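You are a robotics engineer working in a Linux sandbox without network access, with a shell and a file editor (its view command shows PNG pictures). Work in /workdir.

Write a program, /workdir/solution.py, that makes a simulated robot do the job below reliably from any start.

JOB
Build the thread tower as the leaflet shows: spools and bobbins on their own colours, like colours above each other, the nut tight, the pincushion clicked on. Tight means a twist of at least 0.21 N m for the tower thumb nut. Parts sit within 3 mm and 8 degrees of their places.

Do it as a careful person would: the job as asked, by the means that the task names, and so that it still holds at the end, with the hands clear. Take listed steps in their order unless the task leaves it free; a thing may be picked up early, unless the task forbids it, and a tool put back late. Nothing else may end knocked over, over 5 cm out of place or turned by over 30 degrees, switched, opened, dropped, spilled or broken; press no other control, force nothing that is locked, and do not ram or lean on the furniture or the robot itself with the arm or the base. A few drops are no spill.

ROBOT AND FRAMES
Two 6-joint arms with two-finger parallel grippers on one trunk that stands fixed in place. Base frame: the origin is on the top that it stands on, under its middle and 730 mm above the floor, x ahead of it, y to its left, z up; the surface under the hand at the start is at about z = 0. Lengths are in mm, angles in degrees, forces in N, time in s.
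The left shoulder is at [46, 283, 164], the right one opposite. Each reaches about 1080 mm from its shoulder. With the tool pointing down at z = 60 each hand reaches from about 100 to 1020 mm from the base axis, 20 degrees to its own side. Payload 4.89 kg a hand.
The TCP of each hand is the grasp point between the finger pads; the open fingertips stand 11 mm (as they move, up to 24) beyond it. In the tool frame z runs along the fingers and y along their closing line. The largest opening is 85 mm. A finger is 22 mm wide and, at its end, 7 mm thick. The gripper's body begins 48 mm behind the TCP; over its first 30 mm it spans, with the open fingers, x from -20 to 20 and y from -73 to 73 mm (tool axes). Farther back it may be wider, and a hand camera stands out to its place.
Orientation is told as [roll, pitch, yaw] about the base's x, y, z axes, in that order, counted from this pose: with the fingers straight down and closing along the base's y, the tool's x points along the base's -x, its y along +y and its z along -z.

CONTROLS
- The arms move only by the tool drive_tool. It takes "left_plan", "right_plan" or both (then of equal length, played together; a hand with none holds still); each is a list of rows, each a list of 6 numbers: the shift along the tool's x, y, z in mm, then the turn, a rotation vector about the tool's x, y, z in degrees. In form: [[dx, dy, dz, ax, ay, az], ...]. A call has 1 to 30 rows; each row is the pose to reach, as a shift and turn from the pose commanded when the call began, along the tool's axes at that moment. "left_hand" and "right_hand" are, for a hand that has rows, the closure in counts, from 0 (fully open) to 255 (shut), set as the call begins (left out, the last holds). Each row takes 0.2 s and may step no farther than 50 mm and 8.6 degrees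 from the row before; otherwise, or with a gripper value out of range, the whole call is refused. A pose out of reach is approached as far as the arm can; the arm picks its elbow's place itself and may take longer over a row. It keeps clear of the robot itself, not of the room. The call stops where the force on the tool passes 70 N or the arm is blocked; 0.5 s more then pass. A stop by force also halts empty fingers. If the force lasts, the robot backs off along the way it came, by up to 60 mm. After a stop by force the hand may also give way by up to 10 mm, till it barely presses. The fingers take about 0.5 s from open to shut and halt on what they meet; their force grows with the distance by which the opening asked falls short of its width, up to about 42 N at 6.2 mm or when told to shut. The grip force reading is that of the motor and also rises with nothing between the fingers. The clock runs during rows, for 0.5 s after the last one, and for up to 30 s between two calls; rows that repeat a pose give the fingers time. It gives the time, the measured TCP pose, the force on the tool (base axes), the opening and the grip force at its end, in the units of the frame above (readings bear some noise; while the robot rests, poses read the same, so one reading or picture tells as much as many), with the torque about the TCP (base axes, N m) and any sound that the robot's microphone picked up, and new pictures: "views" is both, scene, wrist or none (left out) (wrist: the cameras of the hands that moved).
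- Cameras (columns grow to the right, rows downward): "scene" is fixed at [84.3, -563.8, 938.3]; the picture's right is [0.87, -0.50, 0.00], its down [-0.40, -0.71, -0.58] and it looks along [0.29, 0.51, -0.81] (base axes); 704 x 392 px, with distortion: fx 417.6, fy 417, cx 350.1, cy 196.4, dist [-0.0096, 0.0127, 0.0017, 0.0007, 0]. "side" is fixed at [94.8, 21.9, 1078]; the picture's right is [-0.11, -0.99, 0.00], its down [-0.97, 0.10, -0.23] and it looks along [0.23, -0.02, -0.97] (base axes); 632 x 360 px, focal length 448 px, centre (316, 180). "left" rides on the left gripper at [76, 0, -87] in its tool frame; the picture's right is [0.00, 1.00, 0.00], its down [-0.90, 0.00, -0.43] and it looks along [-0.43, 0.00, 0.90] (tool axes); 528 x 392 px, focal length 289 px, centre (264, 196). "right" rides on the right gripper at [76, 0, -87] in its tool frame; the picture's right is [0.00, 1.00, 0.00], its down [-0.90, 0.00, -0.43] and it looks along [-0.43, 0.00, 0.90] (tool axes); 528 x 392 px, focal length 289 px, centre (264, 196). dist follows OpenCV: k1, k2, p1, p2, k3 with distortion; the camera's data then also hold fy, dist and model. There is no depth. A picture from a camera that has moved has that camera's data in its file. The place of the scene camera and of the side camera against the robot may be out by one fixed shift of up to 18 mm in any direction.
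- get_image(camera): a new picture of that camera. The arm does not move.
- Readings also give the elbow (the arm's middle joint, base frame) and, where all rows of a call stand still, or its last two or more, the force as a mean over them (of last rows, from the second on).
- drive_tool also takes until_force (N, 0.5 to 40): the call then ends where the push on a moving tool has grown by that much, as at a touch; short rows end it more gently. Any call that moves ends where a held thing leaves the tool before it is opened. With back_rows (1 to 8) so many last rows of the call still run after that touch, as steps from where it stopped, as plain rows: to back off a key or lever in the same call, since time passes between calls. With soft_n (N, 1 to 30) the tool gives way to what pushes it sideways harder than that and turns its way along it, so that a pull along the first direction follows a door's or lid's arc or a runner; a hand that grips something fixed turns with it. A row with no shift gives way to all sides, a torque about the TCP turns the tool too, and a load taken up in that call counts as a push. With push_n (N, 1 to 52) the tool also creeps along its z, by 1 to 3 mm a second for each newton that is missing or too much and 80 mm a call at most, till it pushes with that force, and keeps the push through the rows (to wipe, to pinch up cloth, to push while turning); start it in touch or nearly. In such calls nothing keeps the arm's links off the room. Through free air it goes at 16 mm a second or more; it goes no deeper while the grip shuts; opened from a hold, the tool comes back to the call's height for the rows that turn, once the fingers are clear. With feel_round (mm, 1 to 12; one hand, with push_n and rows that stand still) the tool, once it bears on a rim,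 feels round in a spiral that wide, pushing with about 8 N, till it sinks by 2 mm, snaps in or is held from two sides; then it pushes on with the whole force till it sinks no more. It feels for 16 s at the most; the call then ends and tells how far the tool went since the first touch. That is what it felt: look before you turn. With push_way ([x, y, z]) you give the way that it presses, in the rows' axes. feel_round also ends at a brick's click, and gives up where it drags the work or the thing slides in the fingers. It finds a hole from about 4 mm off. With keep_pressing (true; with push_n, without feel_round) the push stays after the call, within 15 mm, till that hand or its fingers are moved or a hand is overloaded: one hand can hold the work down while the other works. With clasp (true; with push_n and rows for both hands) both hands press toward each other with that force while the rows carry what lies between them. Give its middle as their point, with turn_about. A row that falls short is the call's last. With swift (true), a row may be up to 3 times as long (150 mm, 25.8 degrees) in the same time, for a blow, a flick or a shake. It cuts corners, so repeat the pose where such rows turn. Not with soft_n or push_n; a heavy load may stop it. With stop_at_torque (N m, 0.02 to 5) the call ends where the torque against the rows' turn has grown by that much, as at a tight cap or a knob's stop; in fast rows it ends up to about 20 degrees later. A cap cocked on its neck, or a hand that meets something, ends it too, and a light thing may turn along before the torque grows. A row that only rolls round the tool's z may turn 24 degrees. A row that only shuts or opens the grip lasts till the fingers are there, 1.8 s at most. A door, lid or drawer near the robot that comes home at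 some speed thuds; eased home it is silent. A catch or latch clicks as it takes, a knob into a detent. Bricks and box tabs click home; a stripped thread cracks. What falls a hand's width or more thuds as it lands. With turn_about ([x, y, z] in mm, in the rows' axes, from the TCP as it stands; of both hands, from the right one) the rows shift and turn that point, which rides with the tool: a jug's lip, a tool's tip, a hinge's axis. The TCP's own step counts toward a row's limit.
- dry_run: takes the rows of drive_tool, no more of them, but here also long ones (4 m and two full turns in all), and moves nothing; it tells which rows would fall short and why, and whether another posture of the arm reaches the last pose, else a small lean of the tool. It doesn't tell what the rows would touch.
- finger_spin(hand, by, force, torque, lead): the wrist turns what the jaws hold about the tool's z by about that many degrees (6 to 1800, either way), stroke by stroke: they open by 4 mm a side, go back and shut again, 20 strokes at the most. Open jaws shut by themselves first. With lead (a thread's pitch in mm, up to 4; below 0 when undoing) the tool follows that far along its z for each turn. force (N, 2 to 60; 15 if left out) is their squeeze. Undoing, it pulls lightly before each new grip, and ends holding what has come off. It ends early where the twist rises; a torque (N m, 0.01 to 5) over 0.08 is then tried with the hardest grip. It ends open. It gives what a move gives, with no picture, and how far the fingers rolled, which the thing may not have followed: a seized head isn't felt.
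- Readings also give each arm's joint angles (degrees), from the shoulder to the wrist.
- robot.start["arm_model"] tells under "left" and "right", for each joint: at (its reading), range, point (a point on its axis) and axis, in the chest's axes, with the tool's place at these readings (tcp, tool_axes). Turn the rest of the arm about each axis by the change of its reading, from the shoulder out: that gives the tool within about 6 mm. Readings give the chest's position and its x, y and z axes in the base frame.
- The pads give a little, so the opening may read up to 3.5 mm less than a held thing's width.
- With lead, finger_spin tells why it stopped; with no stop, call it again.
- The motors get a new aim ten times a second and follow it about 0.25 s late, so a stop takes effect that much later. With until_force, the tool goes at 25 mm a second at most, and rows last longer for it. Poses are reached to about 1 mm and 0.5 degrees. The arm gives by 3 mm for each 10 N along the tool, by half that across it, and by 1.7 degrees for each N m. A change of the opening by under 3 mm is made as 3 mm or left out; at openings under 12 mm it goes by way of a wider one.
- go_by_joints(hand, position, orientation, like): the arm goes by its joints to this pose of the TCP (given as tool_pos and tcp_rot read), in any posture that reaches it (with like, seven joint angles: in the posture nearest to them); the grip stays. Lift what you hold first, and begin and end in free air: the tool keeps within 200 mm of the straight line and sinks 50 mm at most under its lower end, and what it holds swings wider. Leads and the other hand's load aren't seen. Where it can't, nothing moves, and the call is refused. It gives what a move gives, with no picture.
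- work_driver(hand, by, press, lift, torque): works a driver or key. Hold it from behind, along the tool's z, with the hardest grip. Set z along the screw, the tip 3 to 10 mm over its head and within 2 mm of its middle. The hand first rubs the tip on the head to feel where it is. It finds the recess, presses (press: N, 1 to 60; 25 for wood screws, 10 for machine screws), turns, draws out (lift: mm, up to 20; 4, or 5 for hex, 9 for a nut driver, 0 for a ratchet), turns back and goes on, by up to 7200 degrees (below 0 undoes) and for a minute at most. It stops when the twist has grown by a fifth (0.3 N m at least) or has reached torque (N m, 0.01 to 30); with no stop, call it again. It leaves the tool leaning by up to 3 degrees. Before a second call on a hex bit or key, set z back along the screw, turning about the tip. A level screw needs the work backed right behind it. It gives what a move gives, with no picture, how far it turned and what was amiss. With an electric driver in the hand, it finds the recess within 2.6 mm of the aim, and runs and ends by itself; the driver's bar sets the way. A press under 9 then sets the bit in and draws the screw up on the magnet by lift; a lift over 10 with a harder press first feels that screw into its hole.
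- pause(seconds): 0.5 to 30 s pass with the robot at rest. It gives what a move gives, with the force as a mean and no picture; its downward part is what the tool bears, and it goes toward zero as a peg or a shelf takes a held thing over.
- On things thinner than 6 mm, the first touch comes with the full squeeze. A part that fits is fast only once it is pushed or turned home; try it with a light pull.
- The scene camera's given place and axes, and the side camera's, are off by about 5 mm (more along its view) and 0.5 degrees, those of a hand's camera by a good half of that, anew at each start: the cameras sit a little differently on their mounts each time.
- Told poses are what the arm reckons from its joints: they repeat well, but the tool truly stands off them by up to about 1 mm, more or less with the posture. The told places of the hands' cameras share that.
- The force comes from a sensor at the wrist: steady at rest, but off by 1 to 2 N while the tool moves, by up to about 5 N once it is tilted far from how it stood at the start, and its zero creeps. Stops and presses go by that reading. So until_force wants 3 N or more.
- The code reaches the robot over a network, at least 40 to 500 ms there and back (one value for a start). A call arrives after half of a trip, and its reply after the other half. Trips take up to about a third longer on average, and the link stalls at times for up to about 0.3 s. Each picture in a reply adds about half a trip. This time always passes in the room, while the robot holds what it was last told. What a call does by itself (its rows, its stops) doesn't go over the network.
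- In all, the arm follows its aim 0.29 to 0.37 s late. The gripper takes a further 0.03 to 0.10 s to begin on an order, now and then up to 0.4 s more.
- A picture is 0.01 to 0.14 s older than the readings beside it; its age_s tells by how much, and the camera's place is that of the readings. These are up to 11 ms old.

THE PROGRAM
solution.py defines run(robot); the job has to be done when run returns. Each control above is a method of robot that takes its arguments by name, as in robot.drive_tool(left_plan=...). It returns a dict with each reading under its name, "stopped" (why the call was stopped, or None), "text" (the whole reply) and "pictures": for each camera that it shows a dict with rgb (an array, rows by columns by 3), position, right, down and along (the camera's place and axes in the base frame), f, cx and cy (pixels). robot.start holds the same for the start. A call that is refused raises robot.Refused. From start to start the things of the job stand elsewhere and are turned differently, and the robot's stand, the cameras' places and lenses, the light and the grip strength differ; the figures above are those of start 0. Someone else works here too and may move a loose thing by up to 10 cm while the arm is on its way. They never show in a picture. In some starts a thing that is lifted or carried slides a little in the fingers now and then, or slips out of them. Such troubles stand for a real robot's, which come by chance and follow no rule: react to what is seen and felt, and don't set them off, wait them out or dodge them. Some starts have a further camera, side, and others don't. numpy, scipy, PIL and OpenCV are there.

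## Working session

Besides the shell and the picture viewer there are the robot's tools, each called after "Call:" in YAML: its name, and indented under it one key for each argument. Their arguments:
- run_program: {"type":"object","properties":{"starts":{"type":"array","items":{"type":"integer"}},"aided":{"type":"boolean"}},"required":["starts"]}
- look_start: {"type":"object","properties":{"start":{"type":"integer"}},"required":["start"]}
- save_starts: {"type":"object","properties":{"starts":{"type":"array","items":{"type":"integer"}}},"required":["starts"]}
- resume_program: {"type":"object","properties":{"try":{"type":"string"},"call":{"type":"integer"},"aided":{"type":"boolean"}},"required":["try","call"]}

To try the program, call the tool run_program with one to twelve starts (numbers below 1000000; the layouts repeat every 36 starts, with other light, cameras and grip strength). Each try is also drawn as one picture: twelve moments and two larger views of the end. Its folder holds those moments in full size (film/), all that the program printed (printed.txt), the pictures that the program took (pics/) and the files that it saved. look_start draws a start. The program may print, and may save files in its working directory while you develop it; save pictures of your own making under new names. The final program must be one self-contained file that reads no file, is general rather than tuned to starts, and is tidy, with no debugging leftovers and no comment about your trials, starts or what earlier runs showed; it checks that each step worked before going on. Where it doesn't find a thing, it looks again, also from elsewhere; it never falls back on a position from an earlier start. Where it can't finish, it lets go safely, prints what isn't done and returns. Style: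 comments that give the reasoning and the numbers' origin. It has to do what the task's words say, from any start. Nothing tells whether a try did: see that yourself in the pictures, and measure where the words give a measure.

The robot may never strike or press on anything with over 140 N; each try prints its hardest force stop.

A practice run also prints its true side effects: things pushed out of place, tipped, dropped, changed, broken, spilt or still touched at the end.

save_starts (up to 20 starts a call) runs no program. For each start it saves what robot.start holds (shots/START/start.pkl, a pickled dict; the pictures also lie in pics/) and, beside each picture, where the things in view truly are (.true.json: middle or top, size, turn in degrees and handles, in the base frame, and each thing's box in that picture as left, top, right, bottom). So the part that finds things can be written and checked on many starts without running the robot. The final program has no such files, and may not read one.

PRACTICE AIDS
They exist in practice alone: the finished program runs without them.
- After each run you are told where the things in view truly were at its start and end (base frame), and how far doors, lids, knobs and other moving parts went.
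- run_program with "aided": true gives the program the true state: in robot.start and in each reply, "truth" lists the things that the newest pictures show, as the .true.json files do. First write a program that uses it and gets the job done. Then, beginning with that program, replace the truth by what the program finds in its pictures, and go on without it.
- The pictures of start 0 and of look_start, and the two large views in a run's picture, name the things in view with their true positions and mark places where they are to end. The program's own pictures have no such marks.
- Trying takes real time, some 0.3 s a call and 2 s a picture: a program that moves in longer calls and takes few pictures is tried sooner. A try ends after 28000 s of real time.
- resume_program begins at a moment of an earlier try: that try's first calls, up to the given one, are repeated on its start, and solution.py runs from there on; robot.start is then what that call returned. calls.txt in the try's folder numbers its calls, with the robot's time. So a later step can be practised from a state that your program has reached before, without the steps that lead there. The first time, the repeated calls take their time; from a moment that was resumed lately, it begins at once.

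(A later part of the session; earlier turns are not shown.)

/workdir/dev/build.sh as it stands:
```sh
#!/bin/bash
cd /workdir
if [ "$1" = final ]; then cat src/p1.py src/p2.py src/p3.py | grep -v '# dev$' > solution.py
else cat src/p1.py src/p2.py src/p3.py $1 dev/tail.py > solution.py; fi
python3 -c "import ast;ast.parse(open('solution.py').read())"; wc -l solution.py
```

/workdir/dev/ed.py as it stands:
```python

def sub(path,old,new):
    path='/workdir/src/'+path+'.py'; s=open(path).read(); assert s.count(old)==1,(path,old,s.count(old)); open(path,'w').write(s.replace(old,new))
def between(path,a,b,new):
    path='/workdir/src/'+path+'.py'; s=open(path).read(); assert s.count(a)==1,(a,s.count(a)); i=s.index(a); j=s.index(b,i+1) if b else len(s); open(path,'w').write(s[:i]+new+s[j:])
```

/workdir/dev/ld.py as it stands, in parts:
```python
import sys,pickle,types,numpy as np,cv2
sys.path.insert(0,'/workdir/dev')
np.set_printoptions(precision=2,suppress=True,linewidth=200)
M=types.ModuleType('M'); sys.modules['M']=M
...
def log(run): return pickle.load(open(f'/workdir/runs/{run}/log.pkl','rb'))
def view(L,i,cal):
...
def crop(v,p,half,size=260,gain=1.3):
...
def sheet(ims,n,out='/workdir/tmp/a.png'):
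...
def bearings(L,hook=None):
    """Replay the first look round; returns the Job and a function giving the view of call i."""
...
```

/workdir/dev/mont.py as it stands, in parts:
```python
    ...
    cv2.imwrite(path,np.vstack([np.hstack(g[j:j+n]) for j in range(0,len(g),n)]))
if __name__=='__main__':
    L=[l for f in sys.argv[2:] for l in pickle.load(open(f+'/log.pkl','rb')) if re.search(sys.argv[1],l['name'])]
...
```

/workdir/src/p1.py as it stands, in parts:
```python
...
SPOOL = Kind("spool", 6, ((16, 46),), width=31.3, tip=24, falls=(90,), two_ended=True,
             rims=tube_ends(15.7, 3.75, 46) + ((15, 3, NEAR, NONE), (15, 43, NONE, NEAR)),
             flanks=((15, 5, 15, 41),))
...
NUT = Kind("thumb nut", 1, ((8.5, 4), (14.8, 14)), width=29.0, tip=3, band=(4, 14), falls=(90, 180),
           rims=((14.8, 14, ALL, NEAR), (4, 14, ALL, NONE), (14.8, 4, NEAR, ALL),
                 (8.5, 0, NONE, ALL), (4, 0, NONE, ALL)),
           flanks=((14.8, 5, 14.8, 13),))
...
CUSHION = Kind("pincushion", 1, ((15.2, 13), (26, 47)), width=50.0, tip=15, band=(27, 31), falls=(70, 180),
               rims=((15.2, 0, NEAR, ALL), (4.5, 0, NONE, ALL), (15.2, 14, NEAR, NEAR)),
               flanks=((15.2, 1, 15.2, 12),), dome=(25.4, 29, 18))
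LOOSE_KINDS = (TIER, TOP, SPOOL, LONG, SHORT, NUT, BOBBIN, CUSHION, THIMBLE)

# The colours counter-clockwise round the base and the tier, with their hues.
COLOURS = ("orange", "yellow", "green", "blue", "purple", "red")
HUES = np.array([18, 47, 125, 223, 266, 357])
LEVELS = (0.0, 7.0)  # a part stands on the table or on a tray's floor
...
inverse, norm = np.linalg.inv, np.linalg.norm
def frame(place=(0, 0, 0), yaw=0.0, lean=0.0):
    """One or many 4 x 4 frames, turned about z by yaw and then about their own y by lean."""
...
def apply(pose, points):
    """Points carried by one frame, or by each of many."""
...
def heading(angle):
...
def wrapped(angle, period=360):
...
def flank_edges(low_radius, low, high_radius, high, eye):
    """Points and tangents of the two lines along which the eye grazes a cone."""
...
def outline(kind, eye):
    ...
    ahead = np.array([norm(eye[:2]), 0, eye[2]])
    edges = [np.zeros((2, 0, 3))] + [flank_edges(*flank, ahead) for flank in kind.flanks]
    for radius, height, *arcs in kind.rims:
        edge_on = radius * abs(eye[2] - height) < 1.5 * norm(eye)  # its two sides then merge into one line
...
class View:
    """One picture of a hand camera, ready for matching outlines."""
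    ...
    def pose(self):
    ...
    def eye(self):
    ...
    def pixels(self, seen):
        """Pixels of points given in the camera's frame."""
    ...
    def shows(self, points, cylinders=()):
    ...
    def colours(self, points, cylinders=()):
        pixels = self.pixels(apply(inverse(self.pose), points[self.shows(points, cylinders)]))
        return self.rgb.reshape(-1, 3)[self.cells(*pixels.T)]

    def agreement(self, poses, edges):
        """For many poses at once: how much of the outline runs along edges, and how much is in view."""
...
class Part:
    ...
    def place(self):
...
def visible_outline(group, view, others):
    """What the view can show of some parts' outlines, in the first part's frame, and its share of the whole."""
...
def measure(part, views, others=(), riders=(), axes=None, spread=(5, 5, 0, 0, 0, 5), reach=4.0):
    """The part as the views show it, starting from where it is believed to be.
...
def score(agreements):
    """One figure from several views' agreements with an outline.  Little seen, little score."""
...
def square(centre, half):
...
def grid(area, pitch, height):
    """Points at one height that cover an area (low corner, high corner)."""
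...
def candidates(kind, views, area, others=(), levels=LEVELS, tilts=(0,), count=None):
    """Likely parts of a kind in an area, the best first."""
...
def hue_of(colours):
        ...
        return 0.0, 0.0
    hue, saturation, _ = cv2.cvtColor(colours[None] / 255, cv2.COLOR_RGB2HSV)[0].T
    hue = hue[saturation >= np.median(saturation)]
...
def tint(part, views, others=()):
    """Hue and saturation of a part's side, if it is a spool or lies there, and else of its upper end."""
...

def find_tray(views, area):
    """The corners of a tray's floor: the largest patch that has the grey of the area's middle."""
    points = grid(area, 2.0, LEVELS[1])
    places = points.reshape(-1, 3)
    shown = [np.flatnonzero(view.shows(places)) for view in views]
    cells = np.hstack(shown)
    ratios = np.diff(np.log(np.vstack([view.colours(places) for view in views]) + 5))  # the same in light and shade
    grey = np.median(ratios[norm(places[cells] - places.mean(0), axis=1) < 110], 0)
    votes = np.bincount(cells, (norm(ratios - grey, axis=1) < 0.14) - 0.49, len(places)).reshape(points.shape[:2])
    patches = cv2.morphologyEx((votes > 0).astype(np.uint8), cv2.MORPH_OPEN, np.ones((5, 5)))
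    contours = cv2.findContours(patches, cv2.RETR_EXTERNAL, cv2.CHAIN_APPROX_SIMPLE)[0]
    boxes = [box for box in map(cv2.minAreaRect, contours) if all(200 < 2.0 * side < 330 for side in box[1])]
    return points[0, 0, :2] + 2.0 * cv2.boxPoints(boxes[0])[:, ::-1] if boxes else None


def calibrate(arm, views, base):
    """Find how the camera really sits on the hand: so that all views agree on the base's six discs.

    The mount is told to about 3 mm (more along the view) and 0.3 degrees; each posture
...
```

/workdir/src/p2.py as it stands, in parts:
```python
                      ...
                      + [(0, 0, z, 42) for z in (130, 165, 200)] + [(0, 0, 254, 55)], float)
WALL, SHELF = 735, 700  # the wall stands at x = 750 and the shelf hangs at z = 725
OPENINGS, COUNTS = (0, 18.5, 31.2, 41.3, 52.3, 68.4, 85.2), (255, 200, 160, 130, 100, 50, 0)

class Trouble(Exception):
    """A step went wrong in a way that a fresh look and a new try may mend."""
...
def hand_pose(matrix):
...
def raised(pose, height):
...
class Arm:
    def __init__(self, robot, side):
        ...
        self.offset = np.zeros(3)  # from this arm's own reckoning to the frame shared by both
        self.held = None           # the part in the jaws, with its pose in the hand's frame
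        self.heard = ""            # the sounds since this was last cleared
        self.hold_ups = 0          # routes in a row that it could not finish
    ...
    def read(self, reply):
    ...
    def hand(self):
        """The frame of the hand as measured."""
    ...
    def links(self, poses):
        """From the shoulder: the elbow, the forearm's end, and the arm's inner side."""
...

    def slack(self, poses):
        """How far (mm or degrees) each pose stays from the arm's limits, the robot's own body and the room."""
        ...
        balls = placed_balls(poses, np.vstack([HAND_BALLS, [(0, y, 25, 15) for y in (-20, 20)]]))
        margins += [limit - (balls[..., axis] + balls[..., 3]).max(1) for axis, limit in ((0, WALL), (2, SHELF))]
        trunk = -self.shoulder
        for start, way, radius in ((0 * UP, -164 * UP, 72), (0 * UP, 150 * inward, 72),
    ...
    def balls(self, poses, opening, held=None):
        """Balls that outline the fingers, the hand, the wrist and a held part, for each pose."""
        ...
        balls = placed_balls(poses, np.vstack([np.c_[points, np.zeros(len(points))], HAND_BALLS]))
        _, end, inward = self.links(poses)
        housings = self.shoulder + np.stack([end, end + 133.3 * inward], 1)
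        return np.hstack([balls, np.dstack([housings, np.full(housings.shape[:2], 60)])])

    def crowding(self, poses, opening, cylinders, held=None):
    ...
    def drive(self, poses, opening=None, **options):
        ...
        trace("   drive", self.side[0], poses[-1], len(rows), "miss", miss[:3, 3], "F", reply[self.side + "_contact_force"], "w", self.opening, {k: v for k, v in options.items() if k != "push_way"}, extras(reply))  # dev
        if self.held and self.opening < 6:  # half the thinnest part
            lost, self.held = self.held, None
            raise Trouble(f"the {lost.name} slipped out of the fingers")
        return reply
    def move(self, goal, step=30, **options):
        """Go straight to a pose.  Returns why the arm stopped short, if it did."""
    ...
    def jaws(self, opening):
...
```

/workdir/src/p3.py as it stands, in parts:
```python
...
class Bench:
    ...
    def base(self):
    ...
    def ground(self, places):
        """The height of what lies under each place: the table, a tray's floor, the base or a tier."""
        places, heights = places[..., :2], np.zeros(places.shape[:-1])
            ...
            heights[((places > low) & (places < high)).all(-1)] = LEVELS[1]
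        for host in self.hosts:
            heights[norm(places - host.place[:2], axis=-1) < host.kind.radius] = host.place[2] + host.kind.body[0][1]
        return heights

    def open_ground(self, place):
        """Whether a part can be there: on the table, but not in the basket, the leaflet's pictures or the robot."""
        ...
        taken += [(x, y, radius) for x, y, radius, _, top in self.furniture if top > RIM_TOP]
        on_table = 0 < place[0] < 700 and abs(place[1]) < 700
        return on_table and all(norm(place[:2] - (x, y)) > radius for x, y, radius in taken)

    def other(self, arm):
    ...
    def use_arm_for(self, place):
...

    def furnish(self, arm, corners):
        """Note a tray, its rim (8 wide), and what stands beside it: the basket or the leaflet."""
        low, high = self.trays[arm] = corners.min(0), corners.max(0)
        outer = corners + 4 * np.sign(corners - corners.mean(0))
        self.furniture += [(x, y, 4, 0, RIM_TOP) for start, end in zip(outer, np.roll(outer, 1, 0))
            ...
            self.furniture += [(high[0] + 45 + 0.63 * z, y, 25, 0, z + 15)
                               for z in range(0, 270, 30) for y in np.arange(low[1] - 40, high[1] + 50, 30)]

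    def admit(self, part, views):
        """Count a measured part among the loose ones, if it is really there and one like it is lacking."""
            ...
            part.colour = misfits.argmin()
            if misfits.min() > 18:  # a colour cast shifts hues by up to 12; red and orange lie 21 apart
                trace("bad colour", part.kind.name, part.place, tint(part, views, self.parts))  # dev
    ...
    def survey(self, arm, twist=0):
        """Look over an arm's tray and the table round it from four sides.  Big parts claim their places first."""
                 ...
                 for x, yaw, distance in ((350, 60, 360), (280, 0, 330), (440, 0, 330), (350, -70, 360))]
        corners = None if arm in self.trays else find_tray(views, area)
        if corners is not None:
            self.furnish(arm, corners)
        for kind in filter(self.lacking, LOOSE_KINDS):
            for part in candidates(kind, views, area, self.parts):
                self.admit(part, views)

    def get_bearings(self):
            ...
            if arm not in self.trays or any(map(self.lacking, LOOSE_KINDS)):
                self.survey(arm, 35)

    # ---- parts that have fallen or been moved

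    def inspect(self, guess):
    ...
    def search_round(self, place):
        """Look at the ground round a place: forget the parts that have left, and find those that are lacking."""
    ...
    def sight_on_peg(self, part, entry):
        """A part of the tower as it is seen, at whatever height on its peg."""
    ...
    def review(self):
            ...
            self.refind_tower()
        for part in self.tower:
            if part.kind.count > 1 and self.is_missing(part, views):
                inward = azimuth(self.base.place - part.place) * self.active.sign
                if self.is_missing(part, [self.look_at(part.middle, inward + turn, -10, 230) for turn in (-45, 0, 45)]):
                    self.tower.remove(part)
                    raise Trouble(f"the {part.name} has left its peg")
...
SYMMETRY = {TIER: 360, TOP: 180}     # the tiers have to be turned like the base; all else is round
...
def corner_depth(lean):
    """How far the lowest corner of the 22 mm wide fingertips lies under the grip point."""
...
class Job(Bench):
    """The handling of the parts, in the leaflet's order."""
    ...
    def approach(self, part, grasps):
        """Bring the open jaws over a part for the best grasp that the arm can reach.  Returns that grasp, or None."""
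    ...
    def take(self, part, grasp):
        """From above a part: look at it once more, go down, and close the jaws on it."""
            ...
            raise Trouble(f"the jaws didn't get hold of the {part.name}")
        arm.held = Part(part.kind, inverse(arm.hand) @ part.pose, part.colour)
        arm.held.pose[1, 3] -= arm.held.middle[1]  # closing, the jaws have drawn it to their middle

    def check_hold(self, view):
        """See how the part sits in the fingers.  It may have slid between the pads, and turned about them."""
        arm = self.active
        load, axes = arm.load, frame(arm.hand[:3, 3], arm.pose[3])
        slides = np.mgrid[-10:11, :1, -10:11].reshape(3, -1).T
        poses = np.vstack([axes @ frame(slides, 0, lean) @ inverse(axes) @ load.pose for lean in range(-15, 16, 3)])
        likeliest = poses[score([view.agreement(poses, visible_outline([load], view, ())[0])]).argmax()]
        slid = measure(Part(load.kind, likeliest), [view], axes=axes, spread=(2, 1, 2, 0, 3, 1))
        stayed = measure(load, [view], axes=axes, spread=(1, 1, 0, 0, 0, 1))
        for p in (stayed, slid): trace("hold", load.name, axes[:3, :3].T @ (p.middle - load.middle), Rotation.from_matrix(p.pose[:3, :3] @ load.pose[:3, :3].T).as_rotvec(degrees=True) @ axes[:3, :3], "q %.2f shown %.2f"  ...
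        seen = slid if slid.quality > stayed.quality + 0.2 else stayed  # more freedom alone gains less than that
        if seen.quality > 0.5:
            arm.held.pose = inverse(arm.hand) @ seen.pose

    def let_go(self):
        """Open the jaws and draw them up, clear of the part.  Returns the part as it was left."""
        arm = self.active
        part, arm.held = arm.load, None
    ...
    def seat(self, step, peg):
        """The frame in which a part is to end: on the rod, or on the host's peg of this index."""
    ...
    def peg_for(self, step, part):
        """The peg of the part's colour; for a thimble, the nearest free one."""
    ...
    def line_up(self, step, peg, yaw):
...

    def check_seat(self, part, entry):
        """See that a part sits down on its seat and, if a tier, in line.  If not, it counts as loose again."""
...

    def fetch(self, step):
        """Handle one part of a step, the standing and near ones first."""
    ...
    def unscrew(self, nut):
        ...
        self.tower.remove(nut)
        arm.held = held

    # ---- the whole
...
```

```bash
cd /workdir && free -g | head -2; cat > tmp/e.py <<'E'
import sys; sys.path.insert(0,'/workdir/dev')
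from ed import *
# white balance
sub('p1','''# The colours counter-clockwise round the base and the tier, with their hues.
''','''# The colours counter-clockwise round the base and the tier, with their hues when a tray shows as grey.
''')
sub('p1','[18, 47, 125, 223, 266, 357]','[18, 47, 120, 222, 270, 358]')
sub('p1','''        return self.rgb.reshape(-1, 3)[self.cells(*pixels.T)]''','''        return self.rgb.reshape(-1, 3)[self.cells(*pixels.T)] * self.arm.balance''')
sub('p1','''cv2.cvtColor(colours[None] / 255,''','''cv2.cvtColor(np.float32(colours[None] / 255),''')
between('p1','def find_tray(','def calibrate(','''def find_tray(views, area):
    """The corners and the colour of a tray's floor: a patch of one colour, 200 to 330 on a side.  Or None."""
    points = grid(area, 2.0, LEVELS[1])
    places = points.reshape(-1, 3)
    cells = np.hstack([np.flatnonzero(view.shows(places)) for view in views])
    colours = np.vstack([view.colours(places) for view in views])
    ratios = np.diff(np.log(colours + 5))  # the same in light and shade
    for sample in places.mean(0) + np.outer([-40, -110, 30], heading(0)):
        alike = norm(ratios - np.median(ratios[norm(places[cells] - sample, axis=1) < 90], 0), axis=1) < 0.14
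        votes = np.bincount(cells, alike - 0.49, len(places)).reshape(points.shape[:2])
        patches = cv2.morphologyEx((votes > 0).astype(np.uint8), cv2.MORPH_OPEN, np.ones((5, 5)))
        for box in map(cv2.minAreaRect, cv2.findContours(patches, cv2.RETR_EXTERNAL, cv2.CHAIN_APPROX_SIMPLE)[0]):
            if all(200 < 2.0 * side < 330 for side in box[1]):
                return points[0, 0, :2] + 2.0 * cv2.boxPoints(box)[:, ::-1], np.median(colours[alike], 0)
    return None


''')
sub('p2','''        self.held = None           #''','''        self.balance = np.ones(3)  # gains that take the camera's colour cast out
        self.walls = WALLS
        self.held = None           #''')
sub('p2','''WALL, SHELF = 735, 700  # the wall stands at x = 750 and the shelf hangs at z = 725
''','''WALLS = (700, -700)  # x of the wall ahead and y of the one on the right, until the trays tell where the robot stands
SHELF = 725          # z of its underside
''')
sub('p2','''        margins += [limit - (balls[..., axis] + balls[..., 3]).max(1) for axis, limit in ((0, WALL), (2, SHELF))]
''','''        x, y, z, size = np.hstack([balls, self.housings(poses)]).T
        margins += [(room - size).min(0) - 25 for room in (self.walls[0] - x, y - self.walls[1], SHELF - z)]
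''')
sub('p2','''        _, end, inward = self.links(poses)
        housings = self.shoulder + np.stack([end, end + 133.3 * inward], 1)
        return np.hstack([balls, np.dstack([housings, np.full(housings.shape[:2], 60)])])
''','''        return np.hstack([balls, self.housings(poses)])
''')
sub('p2','''    def slack(self''','''    def housings(self, poses):
        """Balls round the first two wrist joints, for each pose."""
        _, end, inward = self.links(poses)
        centres = self.shoulder + np.stack([end, end + 133.3 * inward], 1)
        return np.dstack([centres, np.full(centres.shape[:2], 60)])

    def slack(self''')
sub('p3','''    def furnish(self, arm, corners):
        """Note a tray, its rim (8 wide), and what stands beside it: the basket or the leaflet."""
        low, high = self.trays[arm] = corners.min(0), corners.max(0)
''','''    def furnish(self, arm, corners, grey):
        """Note a tray, its rim (8 wide), and what stands beside it: the basket, or the leaflet and the walls."""
        low, high = self.trays[arm] = corners.min(0), corners.max(0)
        arm.balance = grey.mean() / grey
''')
sub('p3','''np.arange(low[1] - 40, high[1] + 50, 30)]
''','''np.arange(low[1] - 40, high[1] + 50, 30)]
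            arm.walls = self.other(arm).walls = high[0] + 262, low[1] - 288
''')
sub('p3','''        on_table = 0 < place[0] < 700 and abs(place[1]) < 700
''','''        ahead, right = self.active.walls
        on_table = 0 < place[0] < ahead - 30 and right + 30 < place[1] < 700
''')
sub('p3','''# a colour cast shifts hues by up to 12; red and orange lie 21 apart''','''# glare and shade shift hues by up to 10; red and orange lie 20 apart''')
sub('p3','''        corners = None if arm in self.trays else find_tray(views, area)
        if corners is not None:
            self.furnish(arm, corners)
        for kind in filter(self.lacking, LOOSE_KINDS):
            for part in candidates(kind, views, area, self.parts):
''','''        tray = arm not in self.trays and find_tray(views, area)
        if tray:
            self.furnish(arm, *tray)
        for kind in filter(self.lacking, LOOSE_KINDS):
            for part in candidates(kind, views, area, self.parts, [self.ground] if arm in self.trays else LEVELS):
''')
sub('p3','''                self.survey(arm, 35)
''','''                self.survey(arm, 35)
            if arm in self.trays and any(map(self.lacking, LOOSE_KINDS)):
                self.search_round(np.mean(self.trays[arm], 0))
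''')
sub('p3','''the table, a tray's floor, the base or a tier."""''','''the table, a tray's floor, the base, a spool or a tier."""''')
sub('p3','''        for host in self.hosts:
            heights[norm(places - host.place[:2], axis=-1) < host.kind.radius] = host.place[2] + host.kind.body[0][1]
''','''        for part in self.tower:
            if part.kind.spots or part.kind is SPOOL:
                radius, top = part.kind.body[0]
                heights[norm(places - part.place[:2], axis=-1) < radius] = part.place[2] + top
''')
# slides
between('p3','    def check_hold(','    def let_go(','''    def check_hold(self, view):
        """See how the part sits in the fingers.  It may have slid down between the pads.

        Seen end on, a tilt or a rise can't be told from a reflection, and believing in one would ram the peg.
        """
        arm = self.active
        load, axes = arm.load, frame(arm.hand[:3, 3], arm.pose[3])
        poses = axes @ frame(np.mgrid[-8:9, :1, -10:1].reshape(3, -1).T) @ inverse(axes) @ load.pose
        likeliest = poses[score([view.agreement(poses, visible_outline([load], view, ())[0])]).argmax()]
        slid = measure(Part(load.kind, likeliest), [view], axes=axes, spread=(1, 1, 0.5, 0, 0, 1))
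        stayed = measure(load, [view], axes=axes, spread=(1, 1, 0, 0, 0, 1))
        for p in (stayed, slid): trace("hold", load.name, axes[:3, :3].T @ (p.middle - load.middle), Rotation.from_matrix(p.pose[:3, :3] @ load.pose[:3, :3].T).as_rotvec(degrees=True) @ axes[:3, :3], "q %.2f shown %.2f" % (p.quality, p.shown), truth(load, arm.pose[3]))  # dev
        seen = slid if slid.quality > stayed.quality + 0.2 else stayed  # more freedom alone gains less than that
        if seen.quality > 0.5:
            arm.held.pose = inverse(arm.hand) @ seen.pose

''')
E
python3 tmp/e.py
sed -i 's/s.heard=.....s.held=None/&; s.balance=np.ones(3); s.walls=M.WALLS/; s/a.heard=.. *; a.mount/a.balance=np.ones(3); &/' dev/ld.py; grep -c balance dev/ld.py; grep -n "heard=" dev/ld.py
```

```text
               total        used        free      shared  buff/cache   available
Mem:               3           0           3           0           0           3
1
10:    a=M.Arm.__new__(M.Arm); a.side=side; a.balance=np.ones(3); a.heard=''; a.mount,a.offset=cal[side]; a.read(o)
22:        s.side=side; s.sign=1 if side=='left' else -1; s.mount=np.eye(4); s.offset=np.zeros(3); s.heard=''; s.held=None
```

```bash
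cd /workdir && sed -i "22s/\$/; s.balance=np.ones(3); s.walls=M.WALLS/" dev/ld.py && cat > tmp/e.py <<'E'
import sys; sys.path.insert(0,'/workdir/dev')
from ed import *
sub('p2','''        self.heard = ""            # the sounds''','''        self.held_width = 0.0      # what they read as they closed on it
        self.heard = ""            # the sounds''')
sub('p2','''        if self.held and self.opening < 6:  # half the thinnest part
            lost, self.held = self.held, None
''','''        if self.held and self.opening < 0.6 * self.held_width:  # they have closed on nothing, or on the peg
            lost, self.held = self.held, None
            self.jaws(self.held_width)
''')
sub('p3','''        arm.held = Part(part.kind, inverse(arm.hand) @ part.pose, part.colour)
''','''        arm.held, arm.held_width = Part(part.kind, inverse(arm.hand) @ part.pose, part.colour), arm.opening
''')
sub('p3','''        arm.held = held
''','''        arm.held, arm.held_width = held, NUT.width
''')
between('p3','    def check_seat(','    def fetch(','''    def set_on_peg(self, step, peg, yaw):
        arm = self.active
        arm.heard = ""
        self.thread(self.line_up(step, peg, yaw))
        if step.kind in SYMMETRY:
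            self.true_up(self.seat(step, peg))
        if step.kind is CUSHION:
            self.click_on()
        self.let_go()

    def check_seat(self, part, entry):
        """See that a part sits down on its seat and, if a tier, in line.  If not, it counts as loose again."""
        seen = self.sight_on_peg(part, entry)
        turn = abs(wrapped(seen.yaw - self.base.yaw, SYMMETRY.get(part.kind, 1)))
        trace("seat", part.name, seen.place - part.place, "q %.2f shown %.2f" % (seen.quality, seen.shown), "turn %.1f" % turn, truth(part))  # dev
        seated = seen.place[2] < part.place[2] + 2 and turn < 4  # 3 mm and 8 degrees are allowed
        if seen.quality > 0.45 and seated and (part.kind is not CUSHION or "snap" in self.active.heard):
            part.pose = frame(part.place, seen.yaw)
            return
        self.tower.remove(part)
        if seen.quality > 0.45:
            self.loose.append(seen)
        raise Trouble(f"the {part.name} doesn't sit in its place")

    def mount(self, step, part):
        """Set a standing part on the tower.  Returns whether there was a way to."""
        arm, peg = self.use_arm_for(part.place), self.peg_for(step, part)
        grasp = self.approach(part, self.grasps_for_seat(part, self.seat(step, peg)))
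        if not grasp:
            return False
        self.take(part, grasp)
        try:
            self.set_on_peg(step, peg, grasp.yaw)
        except Trouble as trouble:
            if arm.held or norm(arm.pose[:2] - self.seat(step, peg)[:2, 3]) > 10:
                raise
            print(f"Trouble: {trouble}.  It may have slid down its peg.")
            trace("TROUBLE over the peg", trouble)  # dev
            arm.move(raised(arm.pose, 50), step=15)
        self.tower.append(Part(part.kind, self.seat(step, peg), part.colour))
        self.check_seat(self.tower[-1], step.entry)
        self.felt, self.tried = [], []
        return True

''')
E
python3 tmp/e.py
cat > dev/t20.py <<'E'
# thimble data set: compact pictures
from ld import *
import glob,re
D={'survey':[],'single':[]}
for r in [r.split('/')[-1] for p in ('031','037','038') for r in sorted(glob.glob(f'/workdir/runs/{p}_*'))]:
    L=log(r); S={}
    def hook(J):
        adm=J.admit
        def admit(part,views): S[J.active]=views; return adm(part,views)
        J.admit=admit
    J,V=bearings(L,hook)
    print(r,[(a.side,lo.round(),(hi-lo).round()) for a,(lo,hi) in J.trays.items()],len(J.loose))
    def pack(v,P,h):
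        c=v.pixels(M.apply(M.inverse(v.pose),P)); x0,y0=np.clip(c-h,0,[528-2*h,392-2*h]).astype(int); s=np.s_[y0:y0+2*h,x0:x0+2*h]
        return dict(told=v.pose,focus=v.focus,centre=v.centre-[x0,y0],rgb=v.rgb[s].copy(),raw=v.raw[s].copy(),free=v.free[s].copy(),field=v.field[s].copy(),balance=v.arm.balance)
    if len(J.loose)<19: continue
    for a,views in S.items():
        others=[p for p in J.parts if p.kind is not M.THIMBLE]
        area=M.square(np.array([350,J.middle+275*a.sign]),np.array([250,220]))
        C=[c for c in M.candidates(M.THIMBLE,views,area,others,[J.ground],count=12) if J.open_ground(c.middle) and c.shown>1.2][:5]
        for k,c in enumerate(C): D['survey'].append((r,k==0,c.pose,[pack(v,c.middle,40) for v in views],[(o.kind.name,o.pose) for o in others if M.norm(o.place-c.place)<120]))
    T=open(f'/workdir/runs/{r}/trace.txt').read()
    for i,w in re.findall(r'#(\d+) (hover thimble True|hold thimble \[|seat thimble \[)',T):
        i=int(i); w=w[:4]
        if D['single'] and D['single'][-1][:2]==(r,i): continue
        v=V(i); hp=M.hand_pose(v.arm.hand); z=hp[2]-M.corner_depth(hp[4])-(3 if w=='hold' else 54); p=M.frame([*hp[:2],z])
        D['single'].append((r,i,w,round(hp[4]),p,pack(v,p[:3,3]+[0,0,11],70)))
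pickle.dump(D,open('/workdir/tmp/thim.pkl','wb'))
E
cd dev; OMP_NUM_THREADS=1 timeout 570 python3 t20.py
```

```text
MORE ['spool', 'long column', 'short column', 'bobbin', 'thimble']
031_start36 [('right', array([ 210., -458.]), array([278., 278.]))] 5
031_start37 [('right', array([ 210., -459.]), array([276., 278.])), ('left', array([210.,  99.]), array([238., 260.]))] 20
031_start38 [('right', array([ 212., -459.]), array([278., 278.])), ('left', array([212., 101.]), array([238., 258.]))] 20
031_start39 [('right', array([ 160., -409.]), array([278., 278.])), ('left', array([160., 149.]), array([238., 258.]))] 20
031_start40 [('right', array([ 214., -460.]), array([276., 278.])), ('left', array([212., 100.]), array([238., 258.]))] 20
031_start41 [('right', array([ 212., -357.]), array([278., 278.])), ('left', array([212., 201.]), array([241., 262.]))] 20
031_start42 [('right', array([ 206., -378.]), array([278., 278.])), ('left', array([210., 200.]), array([238., 258.]))] 20
MORE ['spool', 'long column', 'short column', 'bobbin', 'thimble']
031_start45 [('right', array([ 212., -458.]), array([276., 278.]))] 5
037_start48 [('right', array([ 210., -507.]), array([278., 278.])), ('left', array([210.,  53.]), array([238., 258.]))] 20
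037_start50 [('right', array([ 201., -454.]), array([286., 286.])), ('left', array([210., 101.]), array([238., 258.]))] 20
037_start51 [('right', array([ 212., -508.]), array([278., 280.])), ('left', array([212.,  52.]), array([238., 260.]))] 20
MORE ['thimble']
037_start53 [('right', array([ 212., -409.]), array([276., 278.])), ('left', array([210., 151.]), array([238., 258.]))] 19
038_start43 [('right', array([ 210., -460.]), array([276., 278.])), ('left', array([210., 100.]), array([236., 258.]))] 20
038_start44 [('right', array([ 210., -458.]), array([278., 278.])), ('left', array([210., 102.]), array([238., 258.]))] 20
038_start46 [('right', array([ 212., -461.]), array([276., 280.])), ('left', array([210.,  99.]), array([238., 258.]))] 20
038_start47 [('right', array([ 160., -409.]), array([278., 278.])), ('left', array([146., 165.]), array([238., 258.]))] 20
038_start48 [('right', array([ 210., -507.]), array([278., 278.])), ('left', array([210.,  51.]), array([238., 260.]))] 20
038_start49 [('right', array([ 212., -457.]), array([276., 278.])), ('left', array([212., 103.]), array([236., 258.]))] 20
038_start50 [('right', array([ 202., -455.]), array([285., 286.])), ('left', array([210., 101.]), array([238., 258.]))] 20
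038_start51 [('right', array([ 212., -508.]), array([278., 278.])), ('left', array([212.,  52.]), array([238., 260.]))] 20
038_start52 [('right', array([ 212., -460.]), array([278., 280.])), ('left', array([212., 100.]), array([238., 258.]))] 20
MORE ['thimble']
038_start53 [('right', array([ 212., -409.]), array([276., 278.])), ('left', array([210., 151.]), array([238., 258.]))] 19
038_start54 [('right', array([ 209., -461.]), array([281., 282.])), ('left', array([212.,  99.]), array([236., 258.]))] 20
038_start55 [('right', array([ 201., -464.]), array([286., 287.])), ('left', array([210., 101.]), array([238., 258.]))] 20
```

```bash
cd /workdir && sed -i 's/^WALLS = (700, -700)/WALLS = (700, -650)/' src/p2.py && cat > dev/t21.py <<'E'
from ld import *
ims=[]; fc=cv2.findContours
def spy(p,*a): ims.append(cv2.resize(np.dstack([p*255]*3),(300,300),interpolation=0)); return fc(p,*a)
M.cv2.findContours=spy
for r in ('038_start50','038_start55','038_start54'): bearings(log(r))
D=pickle.load(open('/workdir/tmp/thim.pkl','rb'))
class A: mount=np.eye(4); offset=np.zeros(3)
def mk(d):
    v=M.View.__new__(M.View); v.__dict__.update(d); v.arm=A(); v.arm.balance=d['balance']; return v
for r,real,p,vs,o in D['survey']:
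    if real and r in('038_start53','038_start54') and p[1,3]>0: ims+=[crop(mk(d),p[:3,3]+[0,0,11],25,300) for d in vs[:3]]
for lean in (-35,-10,0,20,30,40):
  for w in ('hove','hold'):
    x=[s for s in D['single'] if s[3]==lean and s[2]==w][-1]; ims.append(crop(mk(x[5]),x[4][:3,3]+[0,0,11],25,300,1.1))
sheet([cv2.resize(i,(260,260)) for i in ims],6)
E
cd dev; python3 t21.py
```

```text
(no output)
```

View /workdir/tmp/a.png

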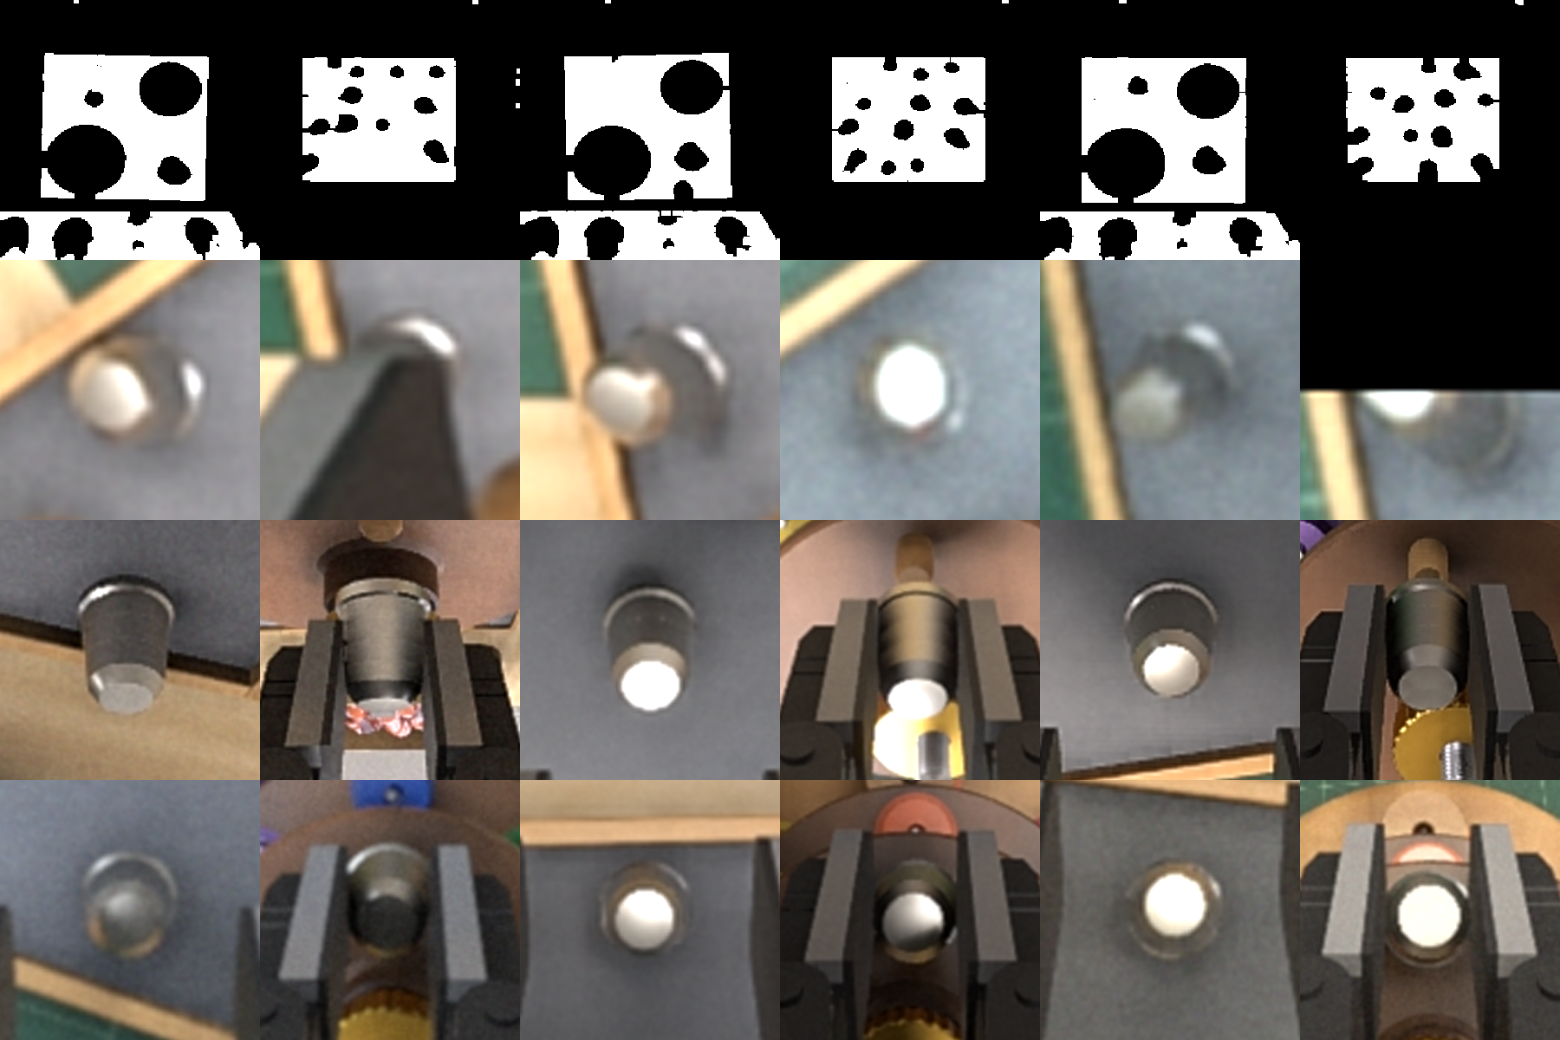

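```bash
cd /workdir && cat > dev/t22.py <<'E'
from ld import *
from dataclasses import replace
D=pickle.load(open('/workdir/tmp/thim.pkl','rb'))
class A: mount=np.eye(4); offset=np.zeros(3)
def mk(d):
    v=M.View.__new__(M.View); v.__dict__.update(d); v.arm=A(); v.arm.balance=d['balance']; return v
K={k.name:k for k in (M.BASE,*M.LOOSE_KINDS)}
SV=[(real,p,[mk(d) for d in vs],[M.Part(K[n],q) for n,q in o]) for r,real,p,vs,o in D['survey']]
SI=[(w,l,p,mk(d)) for r,i,w,l,p,d in D['single']]
ALL,FAR,NEAR,NONE=M.ALL,M.FAR,M.NEAR,M.NONE
def test(name,**k):
    T=replace(M.THIMBLE,**k); R=[]
    for real,p,vs,o in SV:
        m=M.measure(M.Part(T,p),vs,o); R.append((real,m.quality,M.tint(m,vs,o)[1]))
    R=np.array(R); e=R[:,1]-0.5*R[:,2]; t=R[:,0]>0
    S=[]
    for w,l,p,v in SI:
        m=M.measure(M.Part(T,p),[v],spread=(1,1,0,0,0,1) if w!='hove' else (5,5,0,0,0,0),reach=4); S.append((w,l>15,m.quality))
    print('%-22s'%name,'real',np.percentile(e[t],[0,10,50]),'clutter',np.percentile(e[~t],[50,95,100]),*['%s%s %.2f/%.2f'%(w,'+' if g else '',min(q),np.mean(q)) for w in ('hove','hold','seat') for g in (0,1) for q in [[s[2] for s in S if s[:2]==(w,g)]]])
B=(7.6,0,NONE,ALL)
if __name__=='__main__':
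  test('now')
  for r in (4.8,5.4): test('top %s'%r,rims=((r,21.7,ALL,NEAR),(9.2,0.3,NEAR,NEAR),B))
  for r,z in ((9.2,1.5),(8.6,2.3),(9.4,0.8)): test('foot %s %s'%(r,z),rims=((5.1,21.7,ALL,NEAR),(r,z,NEAR,NEAR),B))
  test('two feet',rims=((5.1,21.7,ALL,NEAR),(9.3,0.5,NEAR,NEAR),(8.4,2.5,NEAR,NONE),B))
  test('shoulder',rims=((5.1,21.7,ALL,NEAR),(9.2,0.3,NEAR,NEAR),(7.1,18.5,FAR,NONE),B))
  test('no flanks',flanks=())
  fe=M.flank_edges
  for s in (0.15,0.3,0.45):
    M.flank_edges=lambda *a: fe(*a) if M.norm(a[-1][:2])>s*abs(a[-1][2]) else np.zeros((2,0,3))
    test('flanks over %s'%s)
E
cd dev; OMP_NUM_THREADS=1 timeout 570 python3 t22.py
```

```text
now                    real [0.34 0.46 0.6 ] clutter [0.14 0.22 0.34] hove 0.12/0.64 hove+ 0.14/0.49 hold 0.48/0.70 hold+ 0.48/0.64 seat 0.15/0.78 seat+ 0.45/0.60
top 4.8                real [0.32 0.44 0.58] clutter [0.14 0.21 0.34] hove 0.13/0.63 hove+ 0.12/0.47 hold 0.47/0.63 hold+ 0.53/0.64 seat 0.14/0.74 seat+ 0.41/0.59
top 5.4                real [0.32 0.44 0.58] clutter [0.14 0.22 0.36] hove 0.11/0.62 hove+ 0.14/0.49 hold 0.44/0.63 hold+ 0.48/0.59 seat 0.11/0.74 seat+ 0.45/0.55
foot 9.2 1.5           real [0.2  0.43 0.57] clutter [0.14 0.22 0.34] hove 0.12/0.66 hove+ 0.15/0.50 hold 0.33/0.69 hold+ 0.50/0.60 seat 0.12/0.79 seat+ 0.42/0.58
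foot 8.6 2.3           real [0.23 0.4  0.54] clutter [0.13 0.22 0.34] hove 0.12/0.61 hove+ 0.14/0.50 hold 0.42/0.58 hold+ 0.41/0.62 seat 0.10/0.72 seat+ 0.43/0.64
foot 9.4 0.8           real [0.34 0.46 0.6 ] clutter [0.14 0.22 0.33] hove 0.11/0.64 hove+ 0.17/0.50 hold 0.43/0.68 hold+ 0.42/0.63 seat 0.15/0.78 seat+ 0.49/0.62
two feet               real [0.25 0.39 0.54] clutter [0.15 0.24 0.38] hove 0.11/0.66 hove+ 0.10/0.50 hold 0.38/0.61 hold+ 0.49/0.62 seat 0.13/0.79 seat+ 0.44/0.64
shoulder               real [0.34 0.46 0.56] clutter [0.12 0.22 0.37] hove 0.17/0.62 hove+ 0.16/0.49 hold 0.44/0.65 hold+ 0.55/0.63 seat 0.06/0.75 seat+ 0.35/0.57
no flanks              real [0.39 0.51 0.67] clutter [0.12 0.24 0.35] hove 0.14/0.68 hove+ 0.10/0.60 hold 0.55/0.73 hold+ 0.41/0.67 seat 0.08/0.81 seat+ 0.60/0.75
flanks over 0.15       real [0.34 0.5  0.6 ] clutter [0.14 0.22 0.34] hove 0.12/0.64 hove+ 0.14/0.61 hold 0.48/0.70 hold+ 0.41/0.67 seat 0.15/0.78 seat+ 0.63/0.71
flanks over 0.3        real [0.32 0.5  0.62] clutter [0.14 0.22 0.3 ] hove 0.12/0.64 hove+ 0.13/0.61 hold 0.48/0.70 hold+ 0.41/0.67 seat 0.15/0.78 seat+ 0.60/0.75
flanks over 0.45       real [0.32 0.49 0.63] clutter [0.14 0.22 0.3 ] hove 0.12/0.65 hove+ 0.10/0.60 hold 0.48/0.70 hold+ 0.41/0.67 seat 0.15/0.79 seat+ 0.60/0.75
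```

```bash
cd /workdir && python3 - <<'E'
import sys; sys.path.insert(0,'/workdir/dev')
from ed import *
sub('p1','''    edges = [np.zeros((2, 0, 3))] + [flank_edges(*flank, ahead) for flank in kind.flanks]
''','''    end_on = ahead[0] < 0.25 * abs(ahead[2])  # its flanks then shrink to nothing
    edges = [np.zeros((2, 0, 3))] + [flank_edges(*flank, ahead) for flank in kind.flanks if not end_on]
''')
E
cat > dev/x_slip3.py <<'E'


# Let one part of each kind go while it is being lowered over its peg.
_thread = Job.thread
_D = {}
def _th(self, goal):
    arm = self.active; kind = arm.held.kind
    if kind not in _D:
        _D[kind] = 1; rng = np.random.default_rng(int(abs(arm.pose[0]) * 100))
        arm.move(raised(arm.pose, -rng.uniform(0, 0.6) * (arm.pose[2] - goal[2])), step=4, until_force=4)
        trace("FORCED DROP", arm.held.name, arm.pose[2] - goal[2])
        arm.jaws(arm.opening + 10)
        lost, arm.held = arm.held, None
        raise Trouble(f"the {lost.name} slipped out of the fingers")
    return _thread(self, goal)
Job.thread = _th
E
dev/build.sh dev/x_slip3.py
```

```text
1826 solution.py
```

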